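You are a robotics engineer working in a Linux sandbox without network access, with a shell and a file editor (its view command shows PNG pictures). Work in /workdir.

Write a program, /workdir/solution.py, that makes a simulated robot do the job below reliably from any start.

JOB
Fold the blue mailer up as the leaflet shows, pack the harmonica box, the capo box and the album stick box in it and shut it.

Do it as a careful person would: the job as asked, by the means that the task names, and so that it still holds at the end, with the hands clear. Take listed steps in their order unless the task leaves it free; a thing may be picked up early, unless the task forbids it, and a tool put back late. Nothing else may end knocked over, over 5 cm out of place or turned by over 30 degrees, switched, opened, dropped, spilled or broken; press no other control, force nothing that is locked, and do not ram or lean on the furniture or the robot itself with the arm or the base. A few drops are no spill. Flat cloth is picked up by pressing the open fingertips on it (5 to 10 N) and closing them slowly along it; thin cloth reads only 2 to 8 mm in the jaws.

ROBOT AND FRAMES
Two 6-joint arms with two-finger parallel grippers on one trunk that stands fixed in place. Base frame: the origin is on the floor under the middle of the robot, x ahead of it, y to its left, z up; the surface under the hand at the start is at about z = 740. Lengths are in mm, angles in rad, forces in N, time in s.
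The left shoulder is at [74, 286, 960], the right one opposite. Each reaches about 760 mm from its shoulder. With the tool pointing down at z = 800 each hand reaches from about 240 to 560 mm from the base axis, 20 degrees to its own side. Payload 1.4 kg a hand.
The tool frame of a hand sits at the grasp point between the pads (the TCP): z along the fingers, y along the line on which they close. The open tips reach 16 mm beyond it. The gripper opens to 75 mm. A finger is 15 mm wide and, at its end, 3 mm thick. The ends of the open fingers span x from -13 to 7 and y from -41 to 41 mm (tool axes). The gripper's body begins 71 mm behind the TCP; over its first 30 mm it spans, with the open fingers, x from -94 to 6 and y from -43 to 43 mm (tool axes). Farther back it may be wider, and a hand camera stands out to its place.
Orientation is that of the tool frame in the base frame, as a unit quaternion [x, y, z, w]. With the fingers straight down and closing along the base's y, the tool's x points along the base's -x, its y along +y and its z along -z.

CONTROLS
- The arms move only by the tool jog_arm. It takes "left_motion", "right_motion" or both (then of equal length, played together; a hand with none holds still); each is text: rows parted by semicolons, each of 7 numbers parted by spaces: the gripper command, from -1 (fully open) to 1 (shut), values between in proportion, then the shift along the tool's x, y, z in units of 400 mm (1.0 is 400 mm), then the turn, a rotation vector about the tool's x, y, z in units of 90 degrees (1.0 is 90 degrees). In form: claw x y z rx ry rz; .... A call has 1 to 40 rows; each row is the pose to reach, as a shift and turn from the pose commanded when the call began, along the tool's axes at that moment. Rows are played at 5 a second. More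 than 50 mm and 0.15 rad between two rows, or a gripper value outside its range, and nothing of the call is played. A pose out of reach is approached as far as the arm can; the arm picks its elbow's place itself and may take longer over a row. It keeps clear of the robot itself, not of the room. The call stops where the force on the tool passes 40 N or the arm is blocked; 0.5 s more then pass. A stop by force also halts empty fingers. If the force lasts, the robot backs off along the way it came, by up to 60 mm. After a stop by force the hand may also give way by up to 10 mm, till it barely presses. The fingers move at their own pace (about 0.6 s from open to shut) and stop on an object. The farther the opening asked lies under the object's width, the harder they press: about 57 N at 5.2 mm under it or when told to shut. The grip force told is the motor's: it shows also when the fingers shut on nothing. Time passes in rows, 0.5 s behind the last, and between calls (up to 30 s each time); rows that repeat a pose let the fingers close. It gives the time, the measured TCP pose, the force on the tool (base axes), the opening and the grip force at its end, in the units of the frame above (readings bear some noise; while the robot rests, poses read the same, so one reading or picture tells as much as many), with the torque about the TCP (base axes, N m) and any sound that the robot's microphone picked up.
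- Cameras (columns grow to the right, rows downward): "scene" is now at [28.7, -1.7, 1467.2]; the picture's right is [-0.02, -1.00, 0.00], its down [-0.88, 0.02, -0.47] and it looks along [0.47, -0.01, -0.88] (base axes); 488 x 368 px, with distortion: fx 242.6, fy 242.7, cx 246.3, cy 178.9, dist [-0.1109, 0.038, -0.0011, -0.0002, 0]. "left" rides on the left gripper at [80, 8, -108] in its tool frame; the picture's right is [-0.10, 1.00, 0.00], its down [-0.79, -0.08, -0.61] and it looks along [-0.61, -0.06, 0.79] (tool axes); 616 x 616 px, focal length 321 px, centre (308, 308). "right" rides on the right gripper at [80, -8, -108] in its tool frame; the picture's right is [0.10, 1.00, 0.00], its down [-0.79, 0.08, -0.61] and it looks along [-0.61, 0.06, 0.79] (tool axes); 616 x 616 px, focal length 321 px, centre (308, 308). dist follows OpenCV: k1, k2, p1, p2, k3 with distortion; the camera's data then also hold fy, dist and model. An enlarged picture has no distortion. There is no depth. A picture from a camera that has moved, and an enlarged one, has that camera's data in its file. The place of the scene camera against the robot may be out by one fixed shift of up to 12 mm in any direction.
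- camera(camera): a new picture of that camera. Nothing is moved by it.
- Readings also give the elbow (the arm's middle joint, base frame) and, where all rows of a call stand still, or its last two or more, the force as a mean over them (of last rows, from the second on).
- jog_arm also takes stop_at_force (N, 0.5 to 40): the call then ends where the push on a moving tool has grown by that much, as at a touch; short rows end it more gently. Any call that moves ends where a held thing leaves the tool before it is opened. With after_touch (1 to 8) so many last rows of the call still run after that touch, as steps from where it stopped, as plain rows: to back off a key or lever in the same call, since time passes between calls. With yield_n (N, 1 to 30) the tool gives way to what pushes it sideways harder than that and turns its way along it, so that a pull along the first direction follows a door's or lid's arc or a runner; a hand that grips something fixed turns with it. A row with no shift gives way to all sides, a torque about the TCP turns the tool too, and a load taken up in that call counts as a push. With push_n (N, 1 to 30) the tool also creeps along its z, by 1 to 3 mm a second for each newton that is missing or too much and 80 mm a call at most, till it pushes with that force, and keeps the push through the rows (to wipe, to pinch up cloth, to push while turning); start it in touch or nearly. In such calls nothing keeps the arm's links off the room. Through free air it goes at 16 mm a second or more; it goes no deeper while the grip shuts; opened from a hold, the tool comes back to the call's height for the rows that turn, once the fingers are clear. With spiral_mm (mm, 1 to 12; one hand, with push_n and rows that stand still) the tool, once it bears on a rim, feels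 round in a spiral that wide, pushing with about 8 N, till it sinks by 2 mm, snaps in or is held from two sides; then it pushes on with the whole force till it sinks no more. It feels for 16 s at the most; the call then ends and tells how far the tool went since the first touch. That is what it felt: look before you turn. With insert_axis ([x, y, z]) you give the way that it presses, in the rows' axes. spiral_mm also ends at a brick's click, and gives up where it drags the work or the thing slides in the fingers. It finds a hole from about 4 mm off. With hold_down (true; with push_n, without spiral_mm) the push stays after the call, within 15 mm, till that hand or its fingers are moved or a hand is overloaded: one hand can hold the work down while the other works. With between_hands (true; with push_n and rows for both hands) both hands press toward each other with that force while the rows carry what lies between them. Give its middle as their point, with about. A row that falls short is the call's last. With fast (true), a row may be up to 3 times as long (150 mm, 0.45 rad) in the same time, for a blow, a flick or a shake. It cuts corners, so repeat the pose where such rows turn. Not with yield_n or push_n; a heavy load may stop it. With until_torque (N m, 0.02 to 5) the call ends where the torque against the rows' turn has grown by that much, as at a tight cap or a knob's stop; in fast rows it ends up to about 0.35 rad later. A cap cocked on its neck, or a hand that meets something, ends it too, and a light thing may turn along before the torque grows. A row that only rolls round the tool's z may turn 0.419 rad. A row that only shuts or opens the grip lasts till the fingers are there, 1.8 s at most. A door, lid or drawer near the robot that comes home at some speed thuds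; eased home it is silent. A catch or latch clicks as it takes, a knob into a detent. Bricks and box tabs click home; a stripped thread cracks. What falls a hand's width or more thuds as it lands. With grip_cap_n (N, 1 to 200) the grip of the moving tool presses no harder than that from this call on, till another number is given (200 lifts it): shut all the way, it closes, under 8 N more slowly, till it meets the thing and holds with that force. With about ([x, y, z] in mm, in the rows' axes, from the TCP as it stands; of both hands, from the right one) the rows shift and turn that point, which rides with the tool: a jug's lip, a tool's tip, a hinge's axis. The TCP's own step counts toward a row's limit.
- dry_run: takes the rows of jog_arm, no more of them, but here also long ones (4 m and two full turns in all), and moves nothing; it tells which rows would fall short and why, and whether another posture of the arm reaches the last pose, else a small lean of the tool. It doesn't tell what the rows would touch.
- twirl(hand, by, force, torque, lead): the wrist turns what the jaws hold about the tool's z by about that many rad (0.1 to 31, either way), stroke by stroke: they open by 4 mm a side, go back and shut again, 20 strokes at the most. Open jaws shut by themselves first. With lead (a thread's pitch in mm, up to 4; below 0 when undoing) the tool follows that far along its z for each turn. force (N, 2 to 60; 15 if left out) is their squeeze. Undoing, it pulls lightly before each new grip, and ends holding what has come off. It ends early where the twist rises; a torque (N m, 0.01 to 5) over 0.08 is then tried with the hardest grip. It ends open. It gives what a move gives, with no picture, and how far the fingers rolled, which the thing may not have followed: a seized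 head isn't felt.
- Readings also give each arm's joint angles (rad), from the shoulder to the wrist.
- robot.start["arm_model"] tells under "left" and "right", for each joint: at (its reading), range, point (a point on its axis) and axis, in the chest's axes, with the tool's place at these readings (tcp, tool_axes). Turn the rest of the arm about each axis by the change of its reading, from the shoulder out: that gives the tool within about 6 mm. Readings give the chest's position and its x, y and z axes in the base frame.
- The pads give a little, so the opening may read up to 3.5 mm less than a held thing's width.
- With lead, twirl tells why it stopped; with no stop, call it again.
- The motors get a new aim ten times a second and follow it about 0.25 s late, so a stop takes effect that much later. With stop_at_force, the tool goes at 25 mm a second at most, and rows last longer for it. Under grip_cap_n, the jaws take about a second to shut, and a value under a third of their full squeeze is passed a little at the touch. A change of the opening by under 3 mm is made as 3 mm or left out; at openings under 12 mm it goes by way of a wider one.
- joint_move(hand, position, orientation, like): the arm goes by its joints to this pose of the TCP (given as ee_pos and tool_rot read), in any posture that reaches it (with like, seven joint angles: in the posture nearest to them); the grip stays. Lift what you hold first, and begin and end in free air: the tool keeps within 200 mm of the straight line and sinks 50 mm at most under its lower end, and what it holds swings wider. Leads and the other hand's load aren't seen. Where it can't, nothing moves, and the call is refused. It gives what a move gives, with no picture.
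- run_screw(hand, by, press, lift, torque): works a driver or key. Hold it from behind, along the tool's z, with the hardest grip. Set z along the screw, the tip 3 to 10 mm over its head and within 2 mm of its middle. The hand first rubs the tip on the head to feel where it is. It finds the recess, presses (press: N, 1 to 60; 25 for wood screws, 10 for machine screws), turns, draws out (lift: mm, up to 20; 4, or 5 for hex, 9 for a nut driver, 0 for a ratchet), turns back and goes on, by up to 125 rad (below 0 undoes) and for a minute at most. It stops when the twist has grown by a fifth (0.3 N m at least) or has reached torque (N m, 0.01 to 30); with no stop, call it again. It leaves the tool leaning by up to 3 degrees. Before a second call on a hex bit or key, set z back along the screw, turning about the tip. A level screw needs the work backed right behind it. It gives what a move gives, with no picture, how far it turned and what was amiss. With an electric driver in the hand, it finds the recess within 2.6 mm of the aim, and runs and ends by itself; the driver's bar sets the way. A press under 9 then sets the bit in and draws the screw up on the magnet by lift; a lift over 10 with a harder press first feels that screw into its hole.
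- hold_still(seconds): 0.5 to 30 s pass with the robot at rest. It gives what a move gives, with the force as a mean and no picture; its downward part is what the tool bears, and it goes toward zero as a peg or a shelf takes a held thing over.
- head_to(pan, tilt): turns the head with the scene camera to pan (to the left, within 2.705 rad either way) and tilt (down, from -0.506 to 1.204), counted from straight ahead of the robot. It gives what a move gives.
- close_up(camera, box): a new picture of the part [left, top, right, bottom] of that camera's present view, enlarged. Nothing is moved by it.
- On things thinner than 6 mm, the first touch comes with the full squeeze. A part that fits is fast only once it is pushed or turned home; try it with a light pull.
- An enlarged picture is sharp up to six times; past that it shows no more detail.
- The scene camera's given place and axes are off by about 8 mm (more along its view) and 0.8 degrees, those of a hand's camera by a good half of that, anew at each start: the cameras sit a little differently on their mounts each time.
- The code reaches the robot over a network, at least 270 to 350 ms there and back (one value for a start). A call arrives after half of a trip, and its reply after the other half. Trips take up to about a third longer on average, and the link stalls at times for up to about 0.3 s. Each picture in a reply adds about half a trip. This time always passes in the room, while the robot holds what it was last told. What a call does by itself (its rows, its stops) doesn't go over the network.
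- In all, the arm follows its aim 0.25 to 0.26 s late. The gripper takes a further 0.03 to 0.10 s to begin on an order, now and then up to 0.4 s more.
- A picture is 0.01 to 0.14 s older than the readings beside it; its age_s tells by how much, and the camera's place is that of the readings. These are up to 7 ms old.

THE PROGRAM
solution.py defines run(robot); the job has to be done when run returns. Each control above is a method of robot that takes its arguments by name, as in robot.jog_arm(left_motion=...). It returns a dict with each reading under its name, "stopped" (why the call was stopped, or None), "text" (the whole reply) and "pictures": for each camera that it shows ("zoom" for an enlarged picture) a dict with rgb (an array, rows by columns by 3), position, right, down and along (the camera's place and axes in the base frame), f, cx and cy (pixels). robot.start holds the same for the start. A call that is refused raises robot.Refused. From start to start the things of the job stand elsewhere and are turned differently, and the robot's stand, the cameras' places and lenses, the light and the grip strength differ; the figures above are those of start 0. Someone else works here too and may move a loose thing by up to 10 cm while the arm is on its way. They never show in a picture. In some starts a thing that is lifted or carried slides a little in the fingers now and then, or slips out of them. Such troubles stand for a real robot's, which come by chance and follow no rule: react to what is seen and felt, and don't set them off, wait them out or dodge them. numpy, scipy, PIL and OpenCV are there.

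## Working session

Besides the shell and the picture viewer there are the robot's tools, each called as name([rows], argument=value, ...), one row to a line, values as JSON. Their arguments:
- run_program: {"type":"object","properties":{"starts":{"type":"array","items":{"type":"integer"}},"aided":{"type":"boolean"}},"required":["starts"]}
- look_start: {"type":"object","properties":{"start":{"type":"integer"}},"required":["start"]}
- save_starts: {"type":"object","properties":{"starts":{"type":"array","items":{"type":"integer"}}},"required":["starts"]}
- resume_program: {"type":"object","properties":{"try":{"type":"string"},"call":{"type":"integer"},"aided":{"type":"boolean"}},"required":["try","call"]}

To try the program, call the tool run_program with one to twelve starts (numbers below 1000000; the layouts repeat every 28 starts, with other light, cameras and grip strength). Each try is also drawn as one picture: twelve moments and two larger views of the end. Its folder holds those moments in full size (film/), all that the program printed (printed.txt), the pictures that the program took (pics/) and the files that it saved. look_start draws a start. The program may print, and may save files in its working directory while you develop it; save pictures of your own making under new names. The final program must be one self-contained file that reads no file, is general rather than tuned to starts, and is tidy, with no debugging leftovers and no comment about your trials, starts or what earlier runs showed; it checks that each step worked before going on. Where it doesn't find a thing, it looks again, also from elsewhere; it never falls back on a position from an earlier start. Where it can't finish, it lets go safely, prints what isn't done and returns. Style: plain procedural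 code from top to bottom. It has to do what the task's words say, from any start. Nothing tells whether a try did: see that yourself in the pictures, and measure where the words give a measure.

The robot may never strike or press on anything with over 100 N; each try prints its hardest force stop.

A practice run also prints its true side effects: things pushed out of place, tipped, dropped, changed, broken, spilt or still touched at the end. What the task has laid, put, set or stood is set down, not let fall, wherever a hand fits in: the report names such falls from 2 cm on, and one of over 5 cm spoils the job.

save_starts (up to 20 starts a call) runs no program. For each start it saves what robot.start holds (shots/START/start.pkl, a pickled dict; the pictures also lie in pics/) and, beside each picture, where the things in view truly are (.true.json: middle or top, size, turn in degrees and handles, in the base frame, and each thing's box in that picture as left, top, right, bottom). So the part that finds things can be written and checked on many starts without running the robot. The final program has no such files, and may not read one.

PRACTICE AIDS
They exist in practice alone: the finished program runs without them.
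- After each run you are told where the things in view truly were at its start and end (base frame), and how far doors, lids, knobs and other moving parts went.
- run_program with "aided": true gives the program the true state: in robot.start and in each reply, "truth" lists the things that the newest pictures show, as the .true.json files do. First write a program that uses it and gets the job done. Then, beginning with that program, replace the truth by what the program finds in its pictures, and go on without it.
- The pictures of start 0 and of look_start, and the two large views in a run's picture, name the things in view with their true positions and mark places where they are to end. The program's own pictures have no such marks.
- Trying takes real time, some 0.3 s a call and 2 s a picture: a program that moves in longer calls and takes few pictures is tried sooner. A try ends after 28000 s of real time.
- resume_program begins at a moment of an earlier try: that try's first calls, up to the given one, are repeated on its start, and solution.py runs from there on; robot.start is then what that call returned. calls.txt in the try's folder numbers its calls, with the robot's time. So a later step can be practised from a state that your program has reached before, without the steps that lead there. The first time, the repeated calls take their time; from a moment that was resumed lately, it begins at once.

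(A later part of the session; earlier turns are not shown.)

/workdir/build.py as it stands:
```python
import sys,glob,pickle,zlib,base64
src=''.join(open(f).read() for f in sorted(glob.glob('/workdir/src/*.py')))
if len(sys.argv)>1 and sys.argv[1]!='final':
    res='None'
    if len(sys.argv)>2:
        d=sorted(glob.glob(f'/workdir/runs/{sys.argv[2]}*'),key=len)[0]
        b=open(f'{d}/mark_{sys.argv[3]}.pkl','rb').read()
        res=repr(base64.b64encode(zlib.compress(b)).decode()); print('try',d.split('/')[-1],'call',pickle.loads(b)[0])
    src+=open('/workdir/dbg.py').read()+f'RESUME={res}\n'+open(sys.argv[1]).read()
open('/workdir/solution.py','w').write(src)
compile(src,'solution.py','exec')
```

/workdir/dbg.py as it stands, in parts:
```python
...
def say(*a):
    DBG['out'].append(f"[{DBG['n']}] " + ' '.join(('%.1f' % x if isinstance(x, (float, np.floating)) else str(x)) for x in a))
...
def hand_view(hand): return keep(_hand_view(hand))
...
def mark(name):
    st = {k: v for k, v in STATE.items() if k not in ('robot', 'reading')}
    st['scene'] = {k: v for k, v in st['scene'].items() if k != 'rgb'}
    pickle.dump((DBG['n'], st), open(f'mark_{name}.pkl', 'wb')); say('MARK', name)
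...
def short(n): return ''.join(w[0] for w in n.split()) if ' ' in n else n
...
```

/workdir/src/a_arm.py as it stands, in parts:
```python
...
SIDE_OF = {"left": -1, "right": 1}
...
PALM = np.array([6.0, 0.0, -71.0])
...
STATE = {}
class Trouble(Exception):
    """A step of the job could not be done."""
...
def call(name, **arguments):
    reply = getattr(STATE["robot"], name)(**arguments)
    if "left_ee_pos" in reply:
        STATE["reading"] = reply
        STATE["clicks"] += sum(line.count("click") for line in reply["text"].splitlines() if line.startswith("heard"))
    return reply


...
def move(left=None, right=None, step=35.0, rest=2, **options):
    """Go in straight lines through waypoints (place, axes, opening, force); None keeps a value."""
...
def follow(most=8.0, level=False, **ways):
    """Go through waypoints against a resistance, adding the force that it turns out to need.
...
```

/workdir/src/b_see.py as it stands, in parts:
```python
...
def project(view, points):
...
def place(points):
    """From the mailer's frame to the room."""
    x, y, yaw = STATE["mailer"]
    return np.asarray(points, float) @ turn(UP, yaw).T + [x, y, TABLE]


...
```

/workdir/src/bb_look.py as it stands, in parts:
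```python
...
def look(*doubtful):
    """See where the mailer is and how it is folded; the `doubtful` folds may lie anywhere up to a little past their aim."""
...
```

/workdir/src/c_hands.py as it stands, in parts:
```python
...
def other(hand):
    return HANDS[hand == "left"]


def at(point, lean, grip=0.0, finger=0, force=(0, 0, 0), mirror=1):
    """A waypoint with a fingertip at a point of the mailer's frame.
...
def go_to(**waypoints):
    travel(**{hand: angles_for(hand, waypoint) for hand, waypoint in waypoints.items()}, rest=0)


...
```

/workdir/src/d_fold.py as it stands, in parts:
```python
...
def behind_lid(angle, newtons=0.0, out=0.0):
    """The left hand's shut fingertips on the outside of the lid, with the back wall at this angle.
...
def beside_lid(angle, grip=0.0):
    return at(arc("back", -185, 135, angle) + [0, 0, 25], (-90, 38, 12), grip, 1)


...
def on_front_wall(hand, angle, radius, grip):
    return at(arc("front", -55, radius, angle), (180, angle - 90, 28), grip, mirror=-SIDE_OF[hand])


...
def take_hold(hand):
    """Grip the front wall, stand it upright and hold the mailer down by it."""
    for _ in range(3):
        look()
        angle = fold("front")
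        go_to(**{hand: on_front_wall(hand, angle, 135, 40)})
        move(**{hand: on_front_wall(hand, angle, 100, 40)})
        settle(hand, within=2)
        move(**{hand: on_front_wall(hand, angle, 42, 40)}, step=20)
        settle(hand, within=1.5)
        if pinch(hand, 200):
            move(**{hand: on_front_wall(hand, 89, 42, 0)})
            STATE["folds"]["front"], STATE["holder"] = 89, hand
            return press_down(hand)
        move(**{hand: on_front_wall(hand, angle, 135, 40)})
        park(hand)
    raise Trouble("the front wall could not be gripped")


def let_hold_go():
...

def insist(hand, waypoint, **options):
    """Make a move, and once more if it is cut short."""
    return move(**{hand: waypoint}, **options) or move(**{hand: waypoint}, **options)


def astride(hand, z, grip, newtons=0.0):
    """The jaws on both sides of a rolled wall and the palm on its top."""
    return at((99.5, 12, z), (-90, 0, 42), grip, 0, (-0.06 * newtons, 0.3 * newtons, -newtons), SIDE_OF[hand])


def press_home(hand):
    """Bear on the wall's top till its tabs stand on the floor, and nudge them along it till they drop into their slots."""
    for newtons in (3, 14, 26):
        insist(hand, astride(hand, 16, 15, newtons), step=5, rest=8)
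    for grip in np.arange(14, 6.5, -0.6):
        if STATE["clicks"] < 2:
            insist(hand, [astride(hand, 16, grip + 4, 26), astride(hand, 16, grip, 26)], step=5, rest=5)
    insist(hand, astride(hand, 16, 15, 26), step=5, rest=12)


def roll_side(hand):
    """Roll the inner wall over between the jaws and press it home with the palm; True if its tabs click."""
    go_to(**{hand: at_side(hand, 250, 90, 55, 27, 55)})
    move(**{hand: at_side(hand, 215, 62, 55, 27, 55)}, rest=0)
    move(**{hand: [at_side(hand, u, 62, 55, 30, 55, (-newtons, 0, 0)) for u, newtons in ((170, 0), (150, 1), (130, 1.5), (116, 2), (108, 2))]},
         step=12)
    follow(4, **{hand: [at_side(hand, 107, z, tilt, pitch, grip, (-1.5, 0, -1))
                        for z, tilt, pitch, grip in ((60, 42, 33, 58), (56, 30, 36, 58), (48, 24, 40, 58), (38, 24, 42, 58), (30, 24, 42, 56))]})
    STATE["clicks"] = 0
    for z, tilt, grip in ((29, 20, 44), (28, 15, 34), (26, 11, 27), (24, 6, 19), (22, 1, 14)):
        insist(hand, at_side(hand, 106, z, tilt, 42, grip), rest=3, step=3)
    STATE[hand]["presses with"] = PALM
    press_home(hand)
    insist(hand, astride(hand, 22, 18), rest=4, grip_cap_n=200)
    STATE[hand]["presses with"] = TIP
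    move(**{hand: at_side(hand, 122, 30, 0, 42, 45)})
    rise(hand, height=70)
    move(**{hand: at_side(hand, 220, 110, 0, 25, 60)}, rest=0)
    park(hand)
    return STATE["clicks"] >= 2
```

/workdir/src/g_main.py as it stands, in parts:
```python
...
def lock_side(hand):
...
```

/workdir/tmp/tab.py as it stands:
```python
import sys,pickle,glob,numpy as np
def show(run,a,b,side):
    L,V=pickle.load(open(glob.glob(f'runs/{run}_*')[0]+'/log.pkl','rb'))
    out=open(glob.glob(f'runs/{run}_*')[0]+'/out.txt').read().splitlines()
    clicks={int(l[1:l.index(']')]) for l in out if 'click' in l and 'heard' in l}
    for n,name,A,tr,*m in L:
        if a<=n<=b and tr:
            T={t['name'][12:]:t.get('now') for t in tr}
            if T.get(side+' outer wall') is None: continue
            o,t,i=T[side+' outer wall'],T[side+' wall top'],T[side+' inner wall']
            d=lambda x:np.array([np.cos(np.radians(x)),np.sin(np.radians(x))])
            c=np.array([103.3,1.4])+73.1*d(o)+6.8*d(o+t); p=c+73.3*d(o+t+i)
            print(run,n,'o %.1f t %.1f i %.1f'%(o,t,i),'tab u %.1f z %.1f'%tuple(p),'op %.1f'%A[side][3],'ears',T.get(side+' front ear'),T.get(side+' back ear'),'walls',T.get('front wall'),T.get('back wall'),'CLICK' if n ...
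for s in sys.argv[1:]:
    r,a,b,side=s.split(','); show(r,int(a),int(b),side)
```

resume_program(try="057_start0", call=385, aided=true)

```text
start 0: the program ran to its end; ended at 1011 s after 72 calls; force stops 0; side effects: band mailer front is still touched; picture: runs/059_start0/film.png
truly, at the start (base frame, mm): blue mailer middle [405.0, 129.0, 741.0], turned -77.0 degrees; harmonica box middle [435.0, -346.0, 756.0], turned 162.0 degrees; blue mailer inside top [409.0, 130.0, 743.0], turned -77.0 degrees; capo box middle [457.0, -277.0, 756.0], turned 162.0 degrees; album stick box middle [479.0, -209.0, 756.0], turned 162.0 degrees; blue mailer front wall middle [312.0, 107.0, 741.0], turned to 0.0 degrees (shut 90.0, open 0.0); blue mailer right front ear middle [342.0, -15.0, 741.0], turned to -0.0 degrees (shut 90.0, open 0.0); order board middle [457.0, -277.0, 744.0], turned 162.0 degrees; blue mailer right inner wall middle [455.0, -84.0, 741.0], turned to 0.0 degrees (shut 90.0, open 0.0); blue mailer right wall top middle [446.0, -46.0, 741.0], turned to 0.0 degrees (shut 90.0, open 0.0); blue mailer left front ear middle [284.0, 231.0, 741.0], turned to -0.0 degrees (shut 90.0, open 0.0); blue mailer right outer wall middle [437.0, -7.0, 741.0], turned to -0.0 degrees (shut 90.0, open 0.0); blue mailer left outer wall middle [373.0, 265.0, 741.0], turned to -0.0 degrees (shut 90.0, open 0.0); blue mailer back wall middle [498.0, 151.0, 741.0], turned to -0.0 degrees (shut 90.0, open 0.0); blue mailer right back ear middle [525.0, 28.0, 741.0], turned to 0.0 degrees (shut 90.0, open 0.0); blue mailer left wall top middle [364.0, 304.0, 741.0], turned to 0.0 degrees (shut 90.0, open 0.0)
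truly, at the end (base frame, mm): blue mailer middle [426.0, 200.0, 741.0], turned -90.0 degrees; harmonica box middle [435.0, -346.0, 756.0], turned 162.0 degrees; blue mailer inside top [430.0, 200.0, 743.0], turned -90.0 degrees; capo box middle [457.0, -277.0, 756.0], turned 162.0 degrees; album stick box middle [479.0, -209.0, 756.0], turned 162.0 degrees; blue mailer left front ear middle [395.0, 301.0, 776.0], turned to 88.9 degrees (shut 90.0, open 0.0); blue mailer front wall middle [368.0, 201.0, 778.0], turned to 91.3 degrees (shut 90.0, open 0.0); blue mailer left back ear middle [463.0, 304.0, 779.0], turned to 82.2 degrees (shut 90.0, open 0.0); blue mailer left outer wall middle [426.0, 340.0, 742.0], turned to 0.1 degrees (shut 90.0, open 0.0); blue mailer back wall middle [489.0, 200.0, 778.0], turned to 84.5 degrees (shut 90.0, open 0.0); blue mailer left wall top middle [427.0, 380.0, 742.0], turned to 0.7 degrees (shut 90.0, open 0.0); blue mailer left lid wing middle [485.0, 317.0, 872.0], turned to 24.6 degrees (shut 90.0, open 0.0); blue mailer lid middle [497.0, 200.0, 871.0], turned to 1.1 degrees (shut 90.0, open 0.0); blue mailer right front ear middle [394.0, 100.0, 776.0], turned to 87.9 degrees (shut 90.0, open 0.0); blue mailer left inner wall middle [427.0, 417.0, 755.0], turned to 21.1 degrees (shut 90.0, open 0.0); blue mailer right inner wall middle [426.0, 86.0, 814.0], turned to 77.2 degrees (shut 90.0, open 0.0)
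truly, parts that move: blue mailer front wall turns from 90 (shut) to 0 (open) degrees: 0 at the start, 0 to 91.3 on the way, 91.3 at the end; blue mailer right front ear turns from 90 (shut) to 0 (open) degrees: -0 at the start, -0 to 91.6 on the way, 87.9 at the end; blue mailer right inner wall turns from 90 (shut) to 0 (open) degrees: 0 at the start, 0 to 136.6 on the way, 77.2 at the end; blue mailer right wall top turns from 90 (shut) to 0 (open) degrees: 0 at the start, 0 to 70.8 on the way, 37.2 at the end; blue mailer left front ear turns from 90 (shut) to 0 (open) degrees: -0 at the start, -0 to 88.9 on the way, 88.9 at the end; blue mailer right outer wall turns from 90 (shut) to 0 (open) degrees: -0 at the start, -0 to 90.4 on the way, 51.3 at the end; blue mailer left outer wall turns from 90 (shut) to 0 (open) degrees: -0 at the start, -0 to 0.2 on the way, 0.1 at the end; blue mailer back wall turns from 90 (shut) to 0 (open) degrees: -0 at the start, -0 to 92.3 on the way, 84.5 at the end
Traceback (most recent call last):
  File "solution.py", line 1658, in run
    experiment()
    ~~~~~~~~~~^^
  File "solution.py", line 1726, in experiment
    lock_side('right'); STATE['stage']=6; mark('rside')
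    ~~~~~~~~~^^^^^^^^^
  File "solution.py", line 1593, in lock_side
    raise Trouble("no click")
<run_path>.Trouble: no click
```

```bash
cd /workdir && cut -c1-160 runs/059_start0/out.txt | tail -32; python3 tmp/tab.py 059,425,456,right; python3 tl.py 059 432 455 lr 053 cal | cut -c1-220
```

```text
[386] == carry left [420. 200. -90.] t=842
[390]   end carry   bw=69 fw=90 lbe=82 lfe=89 liw=21 llw=25 rbe=85 rfe=86 | off [3 0 0] tilt 0
[392] look q=0.0 (419,198,-0) err [1.4 1.3 0.2] front=91-0 back=69-1 lid=-0-0 lfe=89+2 lbe=82+2 li=21-5 lw=25-2 rfe=86-4 rbe=85-1 ri=17-6
[392] == right_back_wall t=851
[402]   end right_back_wall   bw=87 fw=91 lbe=82 lfe=89 liw=21 llw=25 rbe=85 rfe=86 | off [ 1 -2  0] tilt 0
[402] == raise_side right t=879
[414]   end raise_side   bw=86 fw=91 lbe=82 lfe=89 liw=21 llw=25 rbe=85 rfe=87 | off [ 1 -2  0] tilt 0
[415] look q=0.1 (418,197,-1) err [ 1.9  0.7 -0.4] front=91-1 back=86+1 lid=1-2 lfe=89+2 lbe=82-0 li=21-7 lw=25-4 rfe=87-5 rbe=85-2 ro=48-3 ri=23+6
[415] == roll_side right t=913
[427]   >> stopped in row 2 (right hand): the held thing left the tool; the commanded pose is now the measured one
[427]   >> STOP stopped in row 2 (right hand): the held thing left the tool; the commanded pose is now the measured one
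[430]   >> stopped in row 3 (right hand): the held thing left the tool; the commanded pose is now the measured one
[430]   >> STOP stopped in row 3 (right hand): the held thing left the tool; the commanded pose is now the measured one
[445]   >> stopped in row 7 (right hand): the held thing left the tool; the commanded pose is now the measured one
[445]   >> STOP stopped in row 7 (right hand): the held thing left the tool; the commanded pose is now the measured one
[447]   >> stopped in row 12 (right hand): the held thing left the tool; the commanded pose is now the measured one
[447]   >> STOP stopped in row 12 (right hand): the held thing left the tool; the commanded pose is now the measured one
[457]   end roll_side False  bw=84 fw=91 lbe=82 lfe=89 liw=21 llw=25 rfe=88 riw=77 | off [-2 -2  1] tilt 0
[457] Traceback (most recent call last):
  File "solution.py", line 1658, in run
    experiment()
    ~~~~~~~~~~^^
  File "solution.py", line 1726, in experiment
    lock_side('right'); STATE['stage']=6; mark('rside')
    ~~~~~~~~~^^^^^^^^^
  File "solution.py", line 1593, in lock_side
    raise Trouble("no click")
<run_path>.Trouble: no click

059 425 o 89.9 t 10.3 i 136.6 tab u 62.1 z 19.9 op 34.2 ears 89.6 89.6 walls 90.7 84.6 
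059 426 o 90.3 t 22.4 i 134.4 tab u 71.8 z 13.2 op 25.8 ears 90.0 89.9 walls 90.7 84.6 
059 427 o 90.3 t 38.7 i 128.2 tab u 82.4 z 8.3 op 18.0 ears 90.0 89.9 walls 90.7 84.7 
059 428 o 90.3 t 39.6 i 127.7 tab u 82.8 z 8.1 op 17.7 ears 90.0 89.9 walls 90.7 84.7 
059 429 o 90.3 t 40.7 i 127.1 tab u 83.3 z 7.9 op 17.7 ears 90.0 89.9 walls 90.7 84.7 
059 430 o 90.3 t 49.7 i 123.4 tab u 89.3 z 6.1 op 13.9 ears 90.0 89.9 walls 90.7 84.8 
059 431 o 90.3 t 49.7 i 123.4 tab u 89.3 z 6.1 op 13.9 ears 90.0 89.9 walls 90.8 84.8 
059 432 o 90.3 t 49.7 i 123.3 tab u 89.2 z 6.1 op 13.9 ears 90.0 89.9 walls 90.8 84.8 
059 433 o 90.3 t 51.4 i 122.7 tab u 90.4 z 5.8 op 13.9 ears 90.0 90.0 walls 90.8 84.8 
059 434 o 89.8 t 65.2 i 110.2 tab u 91.3 z 4.3 op 13.6 ears 89.6 89.5 walls 90.8 84.8 
059 435 o 89.7 t 70.3 i 105.5 tab u 91.5 z 3.8 op 13.9 ears 89.5 89.5 walls 90.8 84.8 
059 436 o 90.1 t 70.3 i 105.5 tab u 91.5 z 3.7 op 14.2 ears 89.7 89.7 walls 90.8 84.8 
059 437 o 90.3 t 69.9 i 105.8 tab u 91.4 z 3.7 op 14.2 ears 90.0 90.0 walls 90.8 84.8 
059 438 o 90.3 t 69.3 i 106.5 tab u 91.6 z 3.7 op 13.6 ears 90.0 90.1 walls 90.8 84.8 
059 439 o 90.4 t 69.2 i 106.6 tab u 91.6 z 3.7 op 13.3 ears 91.0 90.7 walls 90.8 84.8 
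059 440 o 90.4 t 69.2 i 106.8 tab u 91.8 z 3.7 op 12.8 ears 90.2 90.4 walls 90.8 84.8 
059 441 o 90.4 t 69.0 i 107.2 tab u 92.1 z 3.7 op 12.2 ears 91.5 90.8 walls 90.9 84.7 
059 442 o 90.4 t 68.9 i 107.6 tab u 92.5 z 3.7 op 11.9 ears 91.6 91.0 walls 90.9 84.7 
059 443 o 90.4 t 68.8 i 108.6 tab u 93.6 z 3.7 op 11.3 ears 91.3 91.0 walls 90.9 84.7 
059 444 o 90.4 t 68.7 i 109.9 tab u 95.2 z 3.6 op 9.9 ears 90.8 90.7 walls 90.9 84.7 
059 445 o 90.3 t 70.4 i 109.7 tab u 97.0 z 3.4 op 8.7 ears 89.9 89.9 walls 91.0 84.6 
059 446 o 90.3 t 70.4 i 109.7 tab u 97.0 z 3.4 op 8.7 ears 89.9 89.9 walls 91.0 84.6 
059 447 o 90.0 t 70.8 i 109.3 tab u 97.0 z 3.4 op 8.7 ears 89.6 89.6 walls 91.0 84.6 
059 448 o 90.0 t 70.8 i 109.3 tab u 97.0 z 3.4 op 8.4 ears 89.6 89.6 walls 91.0 84.6 
059 449 o 90.4 t 68.8 i 109.5 tab u 94.8 z 3.6 op 10.1 ears 90.9 90.8 walls 91.0 84.6 
059 450 o 90.4 t 68.7 i 110.1 tab u 95.4 z 3.6 op 9.6 ears 90.7 90.6 walls 91.0 84.6 
059 451 o 90.3 t 69.9 i 110.3 tab u 97.2 z 3.5 op 9.0 ears 89.8 89.8 walls 91.0 84.6 
059 452 o 89.9 t 69.7 i 109.1 tab u 95.4 z 3.6 op 15.1 ears 89.6 89.6 walls 91.0 84.6 
059 453 o 89.6 t 61.9 i 108.8 tab u 85.5 z 5.5 op 18.0 ears 89.5 89.5 walls 91.2 84.6 
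059 454 o 88.8 t 53.4 i 105.5 tab u 71.6 z 10.8 op 45.2 ears 89.5 89.4 walls 91.2 84.6 
059 455 o 51.8 t 37.2 i 77.2 tab u 77.4 z 83.1 op 45.2 ears 87.8 84.8 walls 91.2 None 
059 456 o 51.3 t 37.2 i 77.2 tab u 78.2 z 83.4 op 60.0 ears 87.9 84.6 walls 91.3 84.5 
432 off [-2 -2  1] | l (-56 -58 41.8) op2 lack(2 5 2) F(0 -1 5) | r (91 14 32.3) (105 14 31.9) op14 lack(2 -2 -8) F(2 -1 4) 
433 off [-2 -2  1] | l (-56 -58 41.8) op2 lack(2 5 2) F(0 -1 5) | r (92 17 27.0) (106 16 26.9) op14 lack(3 -5 -9) F(2 -2 6) rt=51
434 off [-2 -2  1] | l (-56 -59 41.5) op2 lack(2 5 2) F(0 -1 5) | r (94 18 25.5) (108 17 25.5) op14 lack(1 -6 -7) F(1 -5 17) ri=110 rt=65
435 off [-2 -2  1] | l (-56 -58 41.8) op2 lack(3 4 2) F(-0 -0 5) | r (97 18 21.2) (111 18 21.4) op14 lack(-2 -6 -3) F(2 -8 28) ri=106 rt=70
436 off [-2 -2  1] | l (-56 -58 41.8) op2 lack(3 4 2) F(0 -1 5) | r (96 18 21.6) (110 18 21.8) op14 lack(-1 -6 -3) F(2 -8 28) 
437 off [-2 -2  1] | l (-56 -58 41.8) op2 lack(3 4 2) F(0 -0 5) | r (97 18 21.2) (111 17 21.5) op14 lack(-2 -6 -3) F(2 -8 28) 
438 off [-2 -2  1] | l (-56 -58 41.3) op2 lack(3 5 3) F(0 -0 5) | r (97 18 21.4) (111 18 21.8) op14 lack(-2 -6 -3) F(3 -8 29) 
439 off [-2 -2  1] | l (-56 -58 41.3) op2 lack(3 5 3) F(0 -0 5) | r (98 18 21.2) (111 17 21.6) op13 lack(-2 -6 -3) F(3 -8 29) 
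440 off [-2 -2  1] | l (-56 -58 41.3) op2 lack(3 5 3) F(0 -0 5) | r (98 18 21.3) (110 17 21.6) op13 lack(-2 -6 -3) F(4 -8 29) 
441 off [-2 -2  1] | l (-56 -57 41.6) op2 lack(3 4 2) F(0 -0 5) | r (98 18 20.6) (110 17 20.9) op12 lack(-2 -6 -2) F(4 -8 29) ri=107
442 off [-2 -2  1] | l (-56 -57 41.6) op2 lack(3 4 2) F(-0 -0 5) | r (97 18 22.1) (109 18 22.3) op12 lack(-1 -6 -4) F(4 -9 28) rfe=92
443 off [-2 -2  1] | l (-56 -57 41.6) op2 lack(3 4 2) F(-0 -0 5) | r (99 18 20.9) (111 18 21.1) op11 lack(-3 -7 -3) F(5 -8 29) 
444 off [-2 -2  1] | l (-56 -58 41.6) op2 lack(3 4 2) F(0 -0 5) | r (100 18 21.1) (110 18 21.3) op10 lack(-3 -7 -3) F(4 -8 29) ri=110 rt=69
445 off [-2 -2  1] | l (-56 -57 42.5) op2 lack(2 3 1) F(0 -0 6) | r (97 20 26.2) (105 20 26.4) op9 lack(1 -8 -8) F(4 -8 28) rfe=90 rt=70
446 off [-2 -2  1] | l (-56 -58 41.8) op2 lack(3 4 2) F(-0 -0 5) | r (97 20 26.7) (105 20 26.9) op9 lack(0 -0 -1) F(1 -1 2) 
447 off [-3 -1  1] | l (-55 -58 42.5) op2 lack(3 3 1) F(1 -1 6) | r (96 18 26.4) (105 18 26.3) op9 lack(2 -8 -8) F(-2 -5 23) 
448 off [-2 -1  1] | l (-56 -59 41.8) op2 lack(3 4 2) F(0 -0 5) | r (97 19 26.9) (105 19 26.9) op8 lack(-0 0 0) F(-1 0 1) 
449 off [-2 -1  1] | l (-56 -58 41.3) op2 lack(3 4 3) F(-0 -0 5) | r (99 18 19.6) (109 18 19.7) op10 lack(-2 -8 -1) F(6 -8 29) rt=69
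450 off [-3 -1  1] | l (-55 -59 41.3) op2 lack(3 5 3) F(-0 -0 5) | r (102 18 19.4) (112 17 19.6) op10 lack(-4 -7 -1) F(4 -8 29) 
451 off [-3 -1  1] | l (-56 -58 41.6) op2 lack(3 4 2) F(0 -0 5) | r (102 18 18.8) (111 18 18.9) op9 lack(-4 -8 -1) F(4 -8 28) 
452 off [-3 -1  1] | l (-55 -58 41.6) op2 lack(3 4 2) F(-0 -0 5) | r (97 18 19.4) (112 17 19.4) op15 lack(-1 -7 -1) F(1 -7 28) 
453 off [-3 -2  1] | l (-55 -57 42.0) op2 lack(3 4 2) F(-0 -0 6) | r (89 16 27.5) (107 15 26.9) op18 lack(5 -4 -3) F(-2 2 -1) rt=62
454 off [-3 -2  1] | l (-55 -58 41.5) op2 lack(3 4 2) F(0 -0 6) | r (77 14 30.9) (122 12 30.2) op45 lack(2 -1 2) F(-1 0 -1) ri=106 rt=53
455 off [-2 -2  1] | l (-56 -58 41.5) op2 lack(3 4 2) F(-0 1 5) | r (72 16 113.7) (117 15 111.7) op45 lack(6 -4 -10) F(-0 0 1) rfe=88 rbe=85 ri=77 rt=37 ro=52
```

```bash
cd /workdir && sed -n 1,60p src/b_see.py | head -90; grep -n "^def " src/b_see.py src/bb_look.py; cat mont.py | head -30
```

```text
# ---------------------------------------------------------------- cameras

# Free edges of the flat blank's right half, as runs of (u, v) with the card on their left.
BLANK_EDGES = [
    [(11, -131.8), (100.5, -131.8)],
    [(100.5, -130), (130, -127.7), (154.4, -114), (154.4, -66)],
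    [(156, -60.2), (176.6, -60.2)],
    [(176.6, -56.3), (253.3, -53), (253.3, -43)],
    [(253.3, -18), (253.3, 18)],
    [(253.3, 43), (253.3, 53), (176.6, 56.4)],
    [(176.6, 60.3), (156, 60.3)],
    [(154.4, 66), (154.4, 114.3), (130, 128.1), (115, 129.4)],
    [(125.8, 145.2), (135.9, 154.2), (145.6, 166.6), (155, 181.6), (155, 215.7), (92.3, 238.4)],
    [(87.2, 247), (87.2, 288)],
    [(64, 310.9), (0, 310.9)],
]
GRAIN, CORNER, CELLS = 4.0, np.array([-100.0, -800.0]), (300, 400)  # the grid on which the table is mapped
CAMERA_AT = {"left": np.array([80.0, 8.0, -108.0]), "right": np.array([80.0, -8.0, -108.0])}


def view_of(picture):
    """A camera as a dict with its place, its axes as columns, and its lens."""
    view = {key: picture[key] for key in ("rgb", "f", "cx", "cy", "fy", "dist") if key in picture}
    columns = np.column_stack([picture["right"], picture["down"], picture["along"]])
    view.update(at=np.array(picture["position"], float), axes=Rotation.from_matrix(columns).as_matrix())
    return view


def project(view, points):
    x, y, depth = ((np.atleast_2d(points) - view["at"]) @ view["axes"]).T
    depth = np.maximum(depth, 1e-3)
    x, y = x / depth, y / depth
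    if "dist" in view:
        k1, k2, p1, p2, k3 = view["dist"]
        r2 = x * x + y * y
        scale = 1 + k1 * r2 + k2 * r2 ** 2 + k3 * r2 ** 3
        x, y = (x * scale + 2 * p1 * x * y + p2 * (r2 + 2 * x * x),
                y * scale + p1 * (r2 + 2 * y * y) + 2 * p2 * x * y)
    return np.column_stack([view["cx"] + view["f"] * x, view["cy"] + view.get("fy", view["f"]) * y])


def nudged(view, change):
    return dict(view, at=view["at"] + change[:3], axes=spin(change[3:]) @ view["axes"])


def scene_view(points=None):
    """A picture of the scene camera, enlarged round these points if any are given."""
    if points is None:
        picture = call("camera", camera="scene")["pictures"]["scene"]
    else:
        pixels = project(STATE["scene"], points)
        low, high = pixels.min(0) - 4, pixels.max(0) + 4
        size = STATE["scene_size"]
        half = np.clip(((high - low) / size).max(), 1 / 6, 1) * size / 2
        middle = np.clip((low + high) / 2, half, size - half)
        box = np.round(np.r_[middle - half, middle + half]).astype(int)
        picture = call("close_up", camera="scene", box=box.tolist())["pictures"]["zoom"]
    return dict(view_of(picture), at=STATE["scene"]["at"], axes=STATE["scene"]["axes"])
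src/b_see.py:23:def view_of(picture):
src/b_see.py:31:def project(view, points):
src/b_see.py:44:def nudged(view, change):
src/b_see.py:48:def scene_view(points=None):
src/b_see.py:63:def hand_camera(hand, q, errors=None):
src/b_see.py:71:def hand_view(hand):
src/b_see.py:78:def blueness(rgb):
src/b_see.py:83:def from_above(view, image, height):
src/b_see.py:90:def fill(image, corners, value):
src/b_see.py:96:def grown(mask, by):
src/b_see.py:102:def place(points):
src/b_see.py:108:def heading(directions):
src/b_see.py:113:def blank_outline():
src/b_see.py:125:def blank_shape():
src/b_see.py:130:def find_blank(view):
src/b_see.py:144:def blue_edges(view, points, outward, maps, reach):
src/b_see.py:163:def camera_on_blank(view, reaches):
src/b_see.py:190:def fit_arm(hand, sights):
src/b_see.py:208:def calibrate_arm(hand):
src/b_see.py:239:def distances(mask):
src/b_see.py:245:def map_table(view):
src/b_see.py:271:def calibrate_scene():
src/b_see.py:289:def begin(robot):
src/b_see.py:300:def survey():
src/bb_look.py:5:def cut_edges(name):
src/bb_look.py:20:def fold(name):
src/bb_look.py:24:def tucked_in(name):
src/bb_look.py:31:def corners():
src/bb_look.py:36:def fixed_point(pixels):
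src/bb_look.py:40:def paint(view):
src/bb_look.py:58:def arm_balls(hand):
src/bb_look.py:75:def clear_of_arms(view):
src/bb_look.py:87:def card_in(view):
src/bb_look.py:103:def fit_mailer(view, ranges, slack):
src/bb_look.py:141:def search_mailer(view):
src/bb_look.py:155:def loose(name):
src/bb_look.py:164:def look(*doubtful):
import sys,glob,numpy as np,cv2,os
# usage: mont.py run cols [scale] nums...
run=sys.argv[1]
run=sorted(glob.glob('runs/*'))[-1] if run=='last' else sorted(glob.glob(f'runs/{run}*'),key=len)[0]
cols=int(sys.argv[2]); sc=float(sys.argv[3])
fs=sorted(glob.glob(run+'/pics/*.png'))
sel=sys.argv[4:]
if sel:
    out=[]
    for s in sel:
        a,b=(s.split('-')+[s])[:2] if '-' in s else (s,s)
        out+=[f for f in fs if int(a)<=int(os.path.basename(f).split('_')[0])<=int(b)]
    fs=out
else: fs=[f for f in fs if not os.path.basename(f).startswith('000')]
L=[]
for f in fs:
    im=cv2.imread(f); 
    im=(255*(im/255.)**0.7).astype(np.uint8)
    k=sc*488/im.shape[1]; im=cv2.resize(im,None,fx=k,fy=k,interpolation=cv2.INTER_AREA if k<1 else cv2.INTER_CUBIC)
    cv2.putText(im,os.path.basename(f)[:-4],(3,14),0,0.5,(0,255,255),1); L.append(im)
rows=[]
for i in range(0,len(L),cols):
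    r=L[i:i+cols]; H=max(x.shape[0] for x in r); Wd=L[0].shape[1]
    r=[cv2.copyMakeBorder(x[:,:Wd],0,H-x.shape[0],0,max(0,Wd-x.shape[1]),0) for x in r]+[np.zeros((H,Wd,3),np.uint8)]*(cols-len(r))
    rows.append(np.hstack(r))
cv2.imwrite('tmp/m.png',np.vstack(rows)); print(run,len(L))
```

```bash
cd /workdir && cat > e1.py <<'E'
def tabpic(hand):
    v=hand_view(other(hand)); s=SIDE_OF[hand]
    px=project(v,place([[s*96,a,z] for a in (-50,50) for z in (0,20)]))
    c=(px.min(0)+px.max(0))/2; h=max((px.max(0)-px.min(0)).max()/2,55); c=np.clip(c,h,616-h)
    call('close_up',camera=other(hand),box=[int(x) for x in (*(c-h),*(c+h))])
def ladder(hand,tag,lo=8.0):
    say('LADDER',tag)
    insist(hand, astride(hand, 16, 15, 26), step=5, rest=8)
    for grip in np.arange(10.4, lo, -0.4):
        if STATE["clicks"] < 2:
            insist(hand, [astride(hand, 16, grip + 4, 26), astride(hand, 16, grip, 26)], step=5, rest=8)
    say('END',tag,STATE['clicks'])
def press_home(hand):
    for newtons in (3, 14, 26):
        insist(hand, astride(hand, 16, 15, newtons), step=5, rest=8)
    mark('astride')
    tabpic(hand)
    move(left=on_front_wall('left',85,42,0)); 
    ladder(hand,'front85'); tabpic(hand)
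    if STATE['clicks']<2:
        let_hold_go()
        go_to(left=beside_lid(70)); move(left=[behind_lid(66, 0, 90), behind_lid(66)], step=15)
        follow(3,left=[behind_lid(a,1.5) for a in (80,86,90,92)])
        ladder(hand,'back'); 
    insist(hand, astride(hand, 16, 15, 26), step=5, rest=12)
    raise Trouble('end')
def experiment():
    STATE['folds'].update({'right inner':17,'left back ear':82})
    lock_side('right')
E
python3 build.py e1.py 057 rears
```

```text
try 057_start0 call 385
```

resume_program(try="057_start0", call=385, aided=true)

```text
start 0: the program ran to its end; ended at 976 s after 59 calls; force stops 0; side effects: band mailer front is still touched; band mailer right roll is still touched; picture: runs/060_start0/film.png
truly, at the start (base frame, mm): blue mailer middle [405.0, 129.0, 741.0], turned -77.0 degrees; harmonica box middle [435.0, -346.0, 756.0], turned 162.0 degrees; blue mailer inside top [409.0, 130.0, 743.0], turned -77.0 degrees; capo box middle [457.0, -277.0, 756.0], turned 162.0 degrees; album stick box middle [479.0, -209.0, 756.0], turned 162.0 degrees; blue mailer front wall middle [312.0, 107.0, 741.0], turned to 0.0 degrees (shut 90.0, open 0.0); blue mailer right front ear middle [342.0, -15.0, 741.0], turned to -0.0 degrees (shut 90.0, open 0.0); order board middle [457.0, -277.0, 744.0], turned 162.0 degrees; blue mailer right inner wall middle [455.0, -84.0, 741.0], turned to 0.0 degrees (shut 90.0, open 0.0); blue mailer right wall top middle [446.0, -46.0, 741.0], turned to 0.0 degrees (shut 90.0, open 0.0); blue mailer left front ear middle [284.0, 231.0, 741.0], turned to -0.0 degrees (shut 90.0, open 0.0); blue mailer right outer wall middle [437.0, -7.0, 741.0], turned to -0.0 degrees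 (shut 90.0, open 0.0); blue mailer left outer wall middle [373.0, 265.0, 741.0], turned to -0.0 degrees (shut 90.0, open 0.0); blue mailer back wall middle [498.0, 151.0, 741.0], turned to -0.0 degrees (shut 90.0, open 0.0); blue mailer right back ear middle [525.0, 28.0, 741.0], turned to 0.0 degrees (shut 90.0, open 0.0); blue mailer left wall top middle [364.0, 304.0, 741.0], turned to 0.0 degrees (shut 90.0, open 0.0)
truly, at the end (base frame, mm): blue mailer middle [427.0, 202.0, 742.0], turned -89.0 degrees; harmonica box middle [435.0, -346.0, 756.0], turned 162.0 degrees; blue mailer inside top [431.0, 202.0, 743.0], turned -89.0 degrees; capo box middle [457.0, -277.0, 756.0], turned 162.0 degrees; blue mailer right inner wall middle [429.0, 105.0, 779.0], turned to 90.9 degrees (shut 90.0, open 0.0); blue mailer right outer wall middle [429.0, 99.0, 778.0], turned to 90.3 degrees (shut 90.0, open 0.0); blue mailer right back ear middle [463.0, 102.0, 778.0], turned to 90.0 degrees (shut 90.0, open 0.0); blue mailer right wall top middle [429.0, 102.0, 815.0], turned to 89.5 degrees (shut 90.0, open 0.0); blue mailer right front ear middle [393.0, 101.0, 779.0], turned to 90.0 degrees (shut 90.0, open 0.0); blue mailer left front ear middle [390.0, 301.0, 779.0], turned to 88.9 degrees (shut 90.0, open 0.0); blue mailer front wall middle [365.0, 200.0, 778.0], turned to 85.2 degrees (shut 90.0, open 0.0); blue mailer left back ear middle [459.0, 306.0, 778.0], turned to 82.2 degrees (shut 90.0, open 0.0); blue mailer back wall middle [488.0, 203.0, 778.0], turned to 87.8 degrees (shut 90.0, open 0.0); blue mailer right lid wing middle [492.0, 83.0, 872.0], turned to 1.4 degrees (shut 90.0, open 0.0); blue mailer left outer wall middle [424.0, 342.0, 742.0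], turned to 0.1 degrees (shut 90.0, open 0.0); blue mailer left wall top middle [424.0, 381.0, 742.0], turned to 0.7 degrees (shut 90.0, open 0.0)
truly, parts that move: blue mailer front wall turns from 90 (shut) to 0 (open) degrees: 0 at the start, 0 to 91.5 on the way, 85.2 at the end; blue mailer right front ear turns from 90 (shut) to 0 (open) degrees: -0 at the start, -0 to 90.6 on the way, 90 at the end; blue mailer right inner wall turns from 90 (shut) to 0 (open) degrees: 0 at the start, 0 to 137.5 on the way, 90.9 at the end; blue mailer right wall top turns from 90 (shut) to 0 (open) degrees: 0 at the start, 0 to 89.5 on the way, 89.5 at the end; blue mailer left front ear turns from 90 (shut) to 0 (open) degrees: -0 at the start, -0 to 88.9 on the way, 88.9 at the end; blue mailer right outer wall turns from 90 (shut) to 0 (open) degrees: -0 at the start, -0 to 90.4 on the way, 90.3 at the end; blue mailer left outer wall turns from 90 (shut) to 0 (open) degrees: -0 at the start, -0 to 0.2 on the way, 0.1 at the end; blue mailer back wall turns from 90 (shut) to 0 (open) degrees: -0 at the start, -0 to 92.3 on the way, 87.8 at the end
Traceback (most recent call last):
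  File "solution.py", line 1658, in run
    experiment()
    ~~~~~~~~~~^^
  File "solution.py", line 1752, in experiment
    lock_side('right')
    ~~~~~~~~~^^^^^^^^^
  File "solution.py", line 1590, in lock_side
    if roll_side(hand):
       ~~~~~~~~~^^^^^^
  File "solution.py", line 1718, in g
    r=f(*a,**k); m=STATE.pop('miss',0)
  File "solution.py", line 1496, in roll_side
    press_home(hand)
    ~~~~~~~~~~^^^^^^
  File "solution.py", line 1749, in press_home
    raise Trouble('end')
<run_path>.Trouble: end
```

```bash
cd /workdir && R=$(ls -d runs/* | tail -1); N=$(basename $R | cut -c1-3); grep -v "STOP" $R/out.txt | cut -c1-140 | tail -26; python3 tmp/tab.py $N,433,480,right; ls $R/pics | tail -8
```

```text
[429]   >> stopped in row 4 (right hand): the held thing left the tool; the commanded pose is now the measured one
[434] MARK astride
[437] LADDER front85
[440]   >> stopped in row 3 (right hand): the held thing left the tool; the commanded pose is now the measured one
[441]   >> heard: click, click
[441]   >> stopped in row 13 (right hand): the held thing left the tool; the commanded pose is now the measured one
[441] END front85 2
[444] Traceback (most recent call last):
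  File "solution.py", line 1658, in run
    experiment()
    ~~~~~~~~~~^^
  File "solution.py", line 1752, in experiment
    lock_side('right')
    ~~~~~~~~~^^^^^^^^^
  File "solution.py", line 1590, in lock_side
    if roll_side(hand):
       ~~~~~~~~~^^^^^^
  File "solution.py", line 1718, in g
    r=f(*a,**k); m=STATE.pop('miss',0)
  File "solution.py", line 1496, in roll_side
    press_home(hand)
    ~~~~~~~~~~^^^^^^
  File "solution.py", line 1749, in press_home
    raise Trouble('end')
<run_path>.Trouble: end

060 433 o 90.0 t 59.9 i 114.7 tab u 90.5 z 4.9 op 14.2 ears 89.6 89.6 walls 91.2 84.7 
060 434 o 89.7 t 70.8 i 104.7 tab u 91.1 z 3.7 op 14.2 ears 89.5 89.5 walls 91.1 84.7 
060 435 o 89.7 t 70.8 i 104.7 tab u 91.1 z 3.7 op 14.2 ears 89.5 89.5 walls 91.1 84.7 
060 436 o 89.7 t 70.8 i 104.7 tab u 91.1 z 3.7 op 14.2 ears 89.5 89.5 walls 91.1 84.7 
060 437 o 89.7 t 71.1 i 104.3 tab u 91.0 z 3.7 op 14.2 ears 89.5 89.5 walls 85.0 84.7 
060 438 o 89.6 t 70.7 i 104.8 tab u 91.1 z 3.8 op 14.2 ears 89.5 89.5 walls 84.9 84.7 
060 439 o 90.4 t 69.0 i 107.3 tab u 92.2 z 3.7 op 12.2 ears 90.6 90.6 walls 84.9 84.7 
060 440 o 90.3 t 68.6 i 110.4 tab u 95.7 z 3.7 op 10.1 ears 89.9 89.9 walls 85.0 84.7 
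060 441 o 89.7 t 80.2 i 100.0 tab u 96.9 z 2.4 op 9.9 ears 89.5 89.5 walls 85.0 84.6 CLICK
060 442 o 89.7 t 80.2 i 100.0 tab u 96.9 z 2.4 op 9.9 ears 89.5 89.5 walls 85.0 85.0 
060 443 o 89.7 t 80.2 i 100.0 tab u 96.9 z 2.4 op 9.9 ears 89.5 89.5 walls 85.1 85.5 
060 444 o 90.3 t 89.5 i 90.9 tab u 97.0 z 1.2 op 15.1 ears 90.0 90.0 walls 85.2 87.8 
490_left.json
490_left.png
491_zoom.json
491_zoom.png
497_left.json
497_left.png
498_zoom.json
498_zoom.png
```

```bash
cd /workdir && python3 mont.py 060 2 1.2 490-498
```

```text
runs/060_start0 4
```

View /workdir/tmp/m.png

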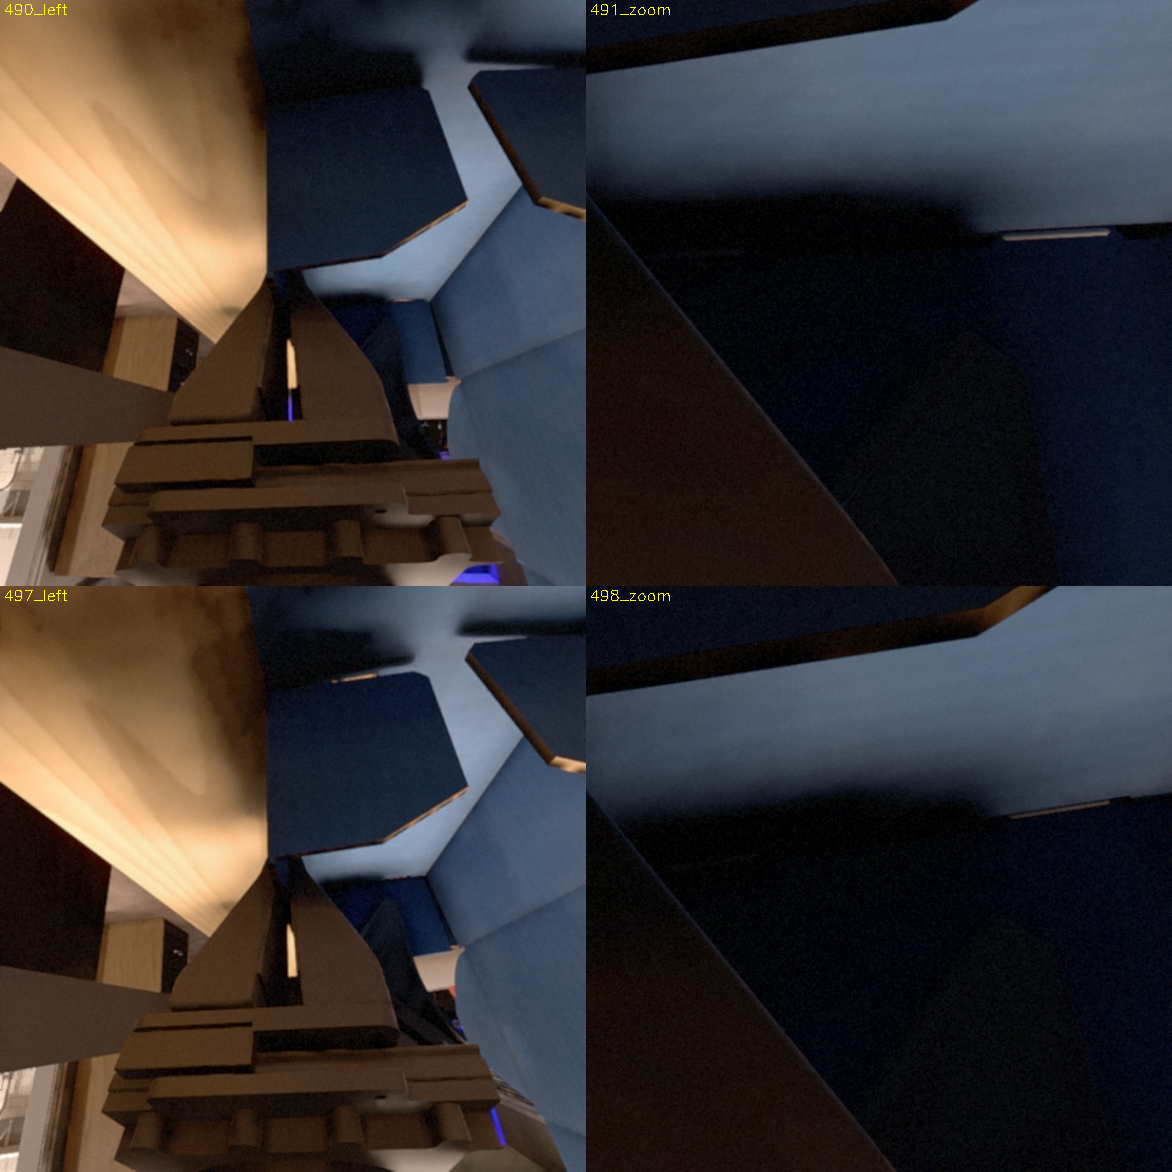

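```bash
cd /workdir && python3 - <<'E'
s=open('src/d_fold.py').read()
a=s.index('def insist'); b=s.index('def roll_side')
s=s[:a]+'''def insist(hand, waypoint, **options):
    """Make a move, and again if it is cut short."""
    return any(move(**{hand: waypoint}, **options) for _ in range(3))


def astride(hand, z, grip, newtons=0.0):
    """The jaws on both sides of a rolled wall and the palm on its top."""
    return at((99.5, 12, z), (-90, 0, 42), grip, 0, (-0.03 * newtons, 0.3 * newtons, -newtons), SIDE_OF[hand])


def press_home(hand):
    """Bear on the wall's top and close the jaws bit by bit, till its tabs stand over their slots and drop in.

    The palm eases off while the jaws are set, or the tabs would stick on the floor and then skip the slots.
    """
    for eased in (15, 10, 20):
        for newtons in (14, 27):
            insist(hand, astride(hand, 16, 15, newtons), step=5, rest=12)
        for grip in np.arange(11.4, 8.3, -0.4):
            insist(hand, [astride(hand, 16, 15, eased), astride(hand, 16, grip, eased)], step=5, rest=3)
            insist(hand, astride(hand, 16, grip, 27), step=5, rest=8)
            if STATE["clicks"] >= 2:
                return insist(hand, astride(hand, 16, 15, 27), step=5, rest=14)


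'''+s[b:]
s=s.replace('''    STATE[hand]["presses with"] = PALM
    press_home(hand)''','''    STATE[hand]["presses with"] = PALM
    insist(hand, astride(hand, 16, 15, 3), step=5)
    press_home(hand)''')
s=s.replace('on_front_wall(hand, 89, 42, 0)})','on_front_wall(hand, 88, 42, 0)})').replace('"holder"] = 89, hand','"holder"] = 88, hand')
open('src/d_fold.py','w').write(s)
open('e1.py','w').write('''def experiment():
    STATE['folds'].update({'right inner':17,'left back ear':82})
    lock_side('right'); STATE['stage']=6; mark('rside')
    lock_side('left'); STATE['stage']=7; mark('lside')
    let_hold_go(); look(); mark('box')
''')
E
python3 build.py e1.py 057 rears
```

```text
try 057_start0 call 385
```

resume_program(try="057_start0", call=385, aided=true)

```text
start 0: the program ran to its end; ended at 1126 s after 124 calls; force stops 1, the hardest at 45 N; side effects: none; picture: runs/061_start0/film.png
truly, at the start (base frame, mm): blue mailer middle [405.0, 129.0, 741.0], turned -77.0 degrees; harmonica box middle [435.0, -346.0, 756.0], turned 162.0 degrees; blue mailer inside top [409.0, 130.0, 743.0], turned -77.0 degrees; capo box middle [457.0, -277.0, 756.0], turned 162.0 degrees; album stick box middle [479.0, -209.0, 756.0], turned 162.0 degrees; blue mailer front wall middle [312.0, 107.0, 741.0], turned to 0.0 degrees (shut 90.0, open 0.0); blue mailer right front ear middle [342.0, -15.0, 741.0], turned to -0.0 degrees (shut 90.0, open 0.0); order board middle [457.0, -277.0, 744.0], turned 162.0 degrees; blue mailer right inner wall middle [455.0, -84.0, 741.0], turned to 0.0 degrees (shut 90.0, open 0.0); blue mailer right wall top middle [446.0, -46.0, 741.0], turned to 0.0 degrees (shut 90.0, open 0.0); blue mailer left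 front ear middle [284.0, 231.0, 741.0], turned to -0.0 degrees (shut 90.0, open 0.0); blue mailer right outer wall middle [437.0, -7.0, 741.0], turned to -0.0 degrees (shut 90.0, open 0.0); blue mailer left outer wall middle [373.0, 265.0, 741.0], turned to -0.0 degrees (shut 90.0, open 0.0); blue mailer back wall middle [498.0, 151.0, 741.0], turned to -0.0 degrees (shut 90.0, open 0.0); blue mailer right back ear middle [525.0, 28.0, 741.0], turned to 0.0 degrees (shut 90.0, open 0.0); blue mailer left wall top middle [364.0, 304.0, 741.0], turned to 0.0 degrees (shut 90.0, open 0.0)
truly, at the end (base frame, mm): blue mailer middle [440.0, 93.0, 741.0], turned -92.0 degrees; harmonica box middle [435.0, -346.0, 756.0], turned 162.0 degrees; blue mailer inside top [444.0, 92.0, 743.0], turned -92.0 degrees; capo box middle [457.0, -277.0, 756.0], turned 162.0 degrees; album stick box middle [479.0, -209.0, 756.0], turned 162.0 degrees; purple mini plug middle [542.0, 607.0, 754.0], turned 90.0 degrees; red mini plug middle [542.0, 639.0, 754.0], turned 90.0 degrees; order board middle [457.0, -277.0, 744.0], turned 162.0 degrees; blue mailer left wall top middle [443.0, 193.0, 815.0], turned to 90.4 degrees (shut 90.0, open 0.0); blue mailer left lid wing middle [478.0, 180.0, 873.0], turned to 96.5 degrees (shut 90.0, open 0.0); blue mailer left front ear middle [410.0, 194.0, 777.0], turned to 89.5 degrees (shut 90.0, open 0.0); green mini plug middle [542.0, 671.0, 754.0], turned 90.0 degrees; blue mailer left outer wall middle [443.0, 196.0, 778.0], turned to 89.6 degrees (shut 90.0, open 0.0); blue mailer left inner wall middle [443.0, 189.0, 779.0], turned to 89.1 degrees (shut 90.0, open 0.0); blue mailer left back ear middle [476.0, 192.0, 777.0], turned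 to 89.5 degrees (shut 90.0, open 0.0)
truly, parts that move: blue mailer front wall turns from 90 (shut) to 0 (open) degrees: 0 at the start, 0 to 91.8 on the way, 88.9 at the end; blue mailer right front ear turns from 90 (shut) to 0 (open) degrees: -0 at the start, -0 to 91.6 on the way, 89.5 at the end; blue mailer right inner wall turns from 90 (shut) to 0 (open) degrees: 0 at the start, 0 to 138.4 on the way, 90.5 at the end; blue mailer right wall top turns from 90 (shut) to 0 (open) degrees: 0 at the start, 0 to 89.2 on the way, 88.9 at the end; blue mailer left front ear turns from 90 (shut) to 0 (open) degrees: -0 at the start, -0 to 90.3 on the way, 89.5 at the end; blue mailer right outer wall turns from 90 (shut) to 0 (open) degrees: -0 at the start, -0 to 90.4 on the way, 89.6 at the end; blue mailer left outer wall turns from 90 (shut) to 0 (open) degrees: -0 at the start, -0 to 90.4 on the way, 89.6 at the end; blue mailer back wall turns from 90 (shut) to 0 (open) degrees: -0 at the start, -0 to 92.3 on the way, 89 at the end
```

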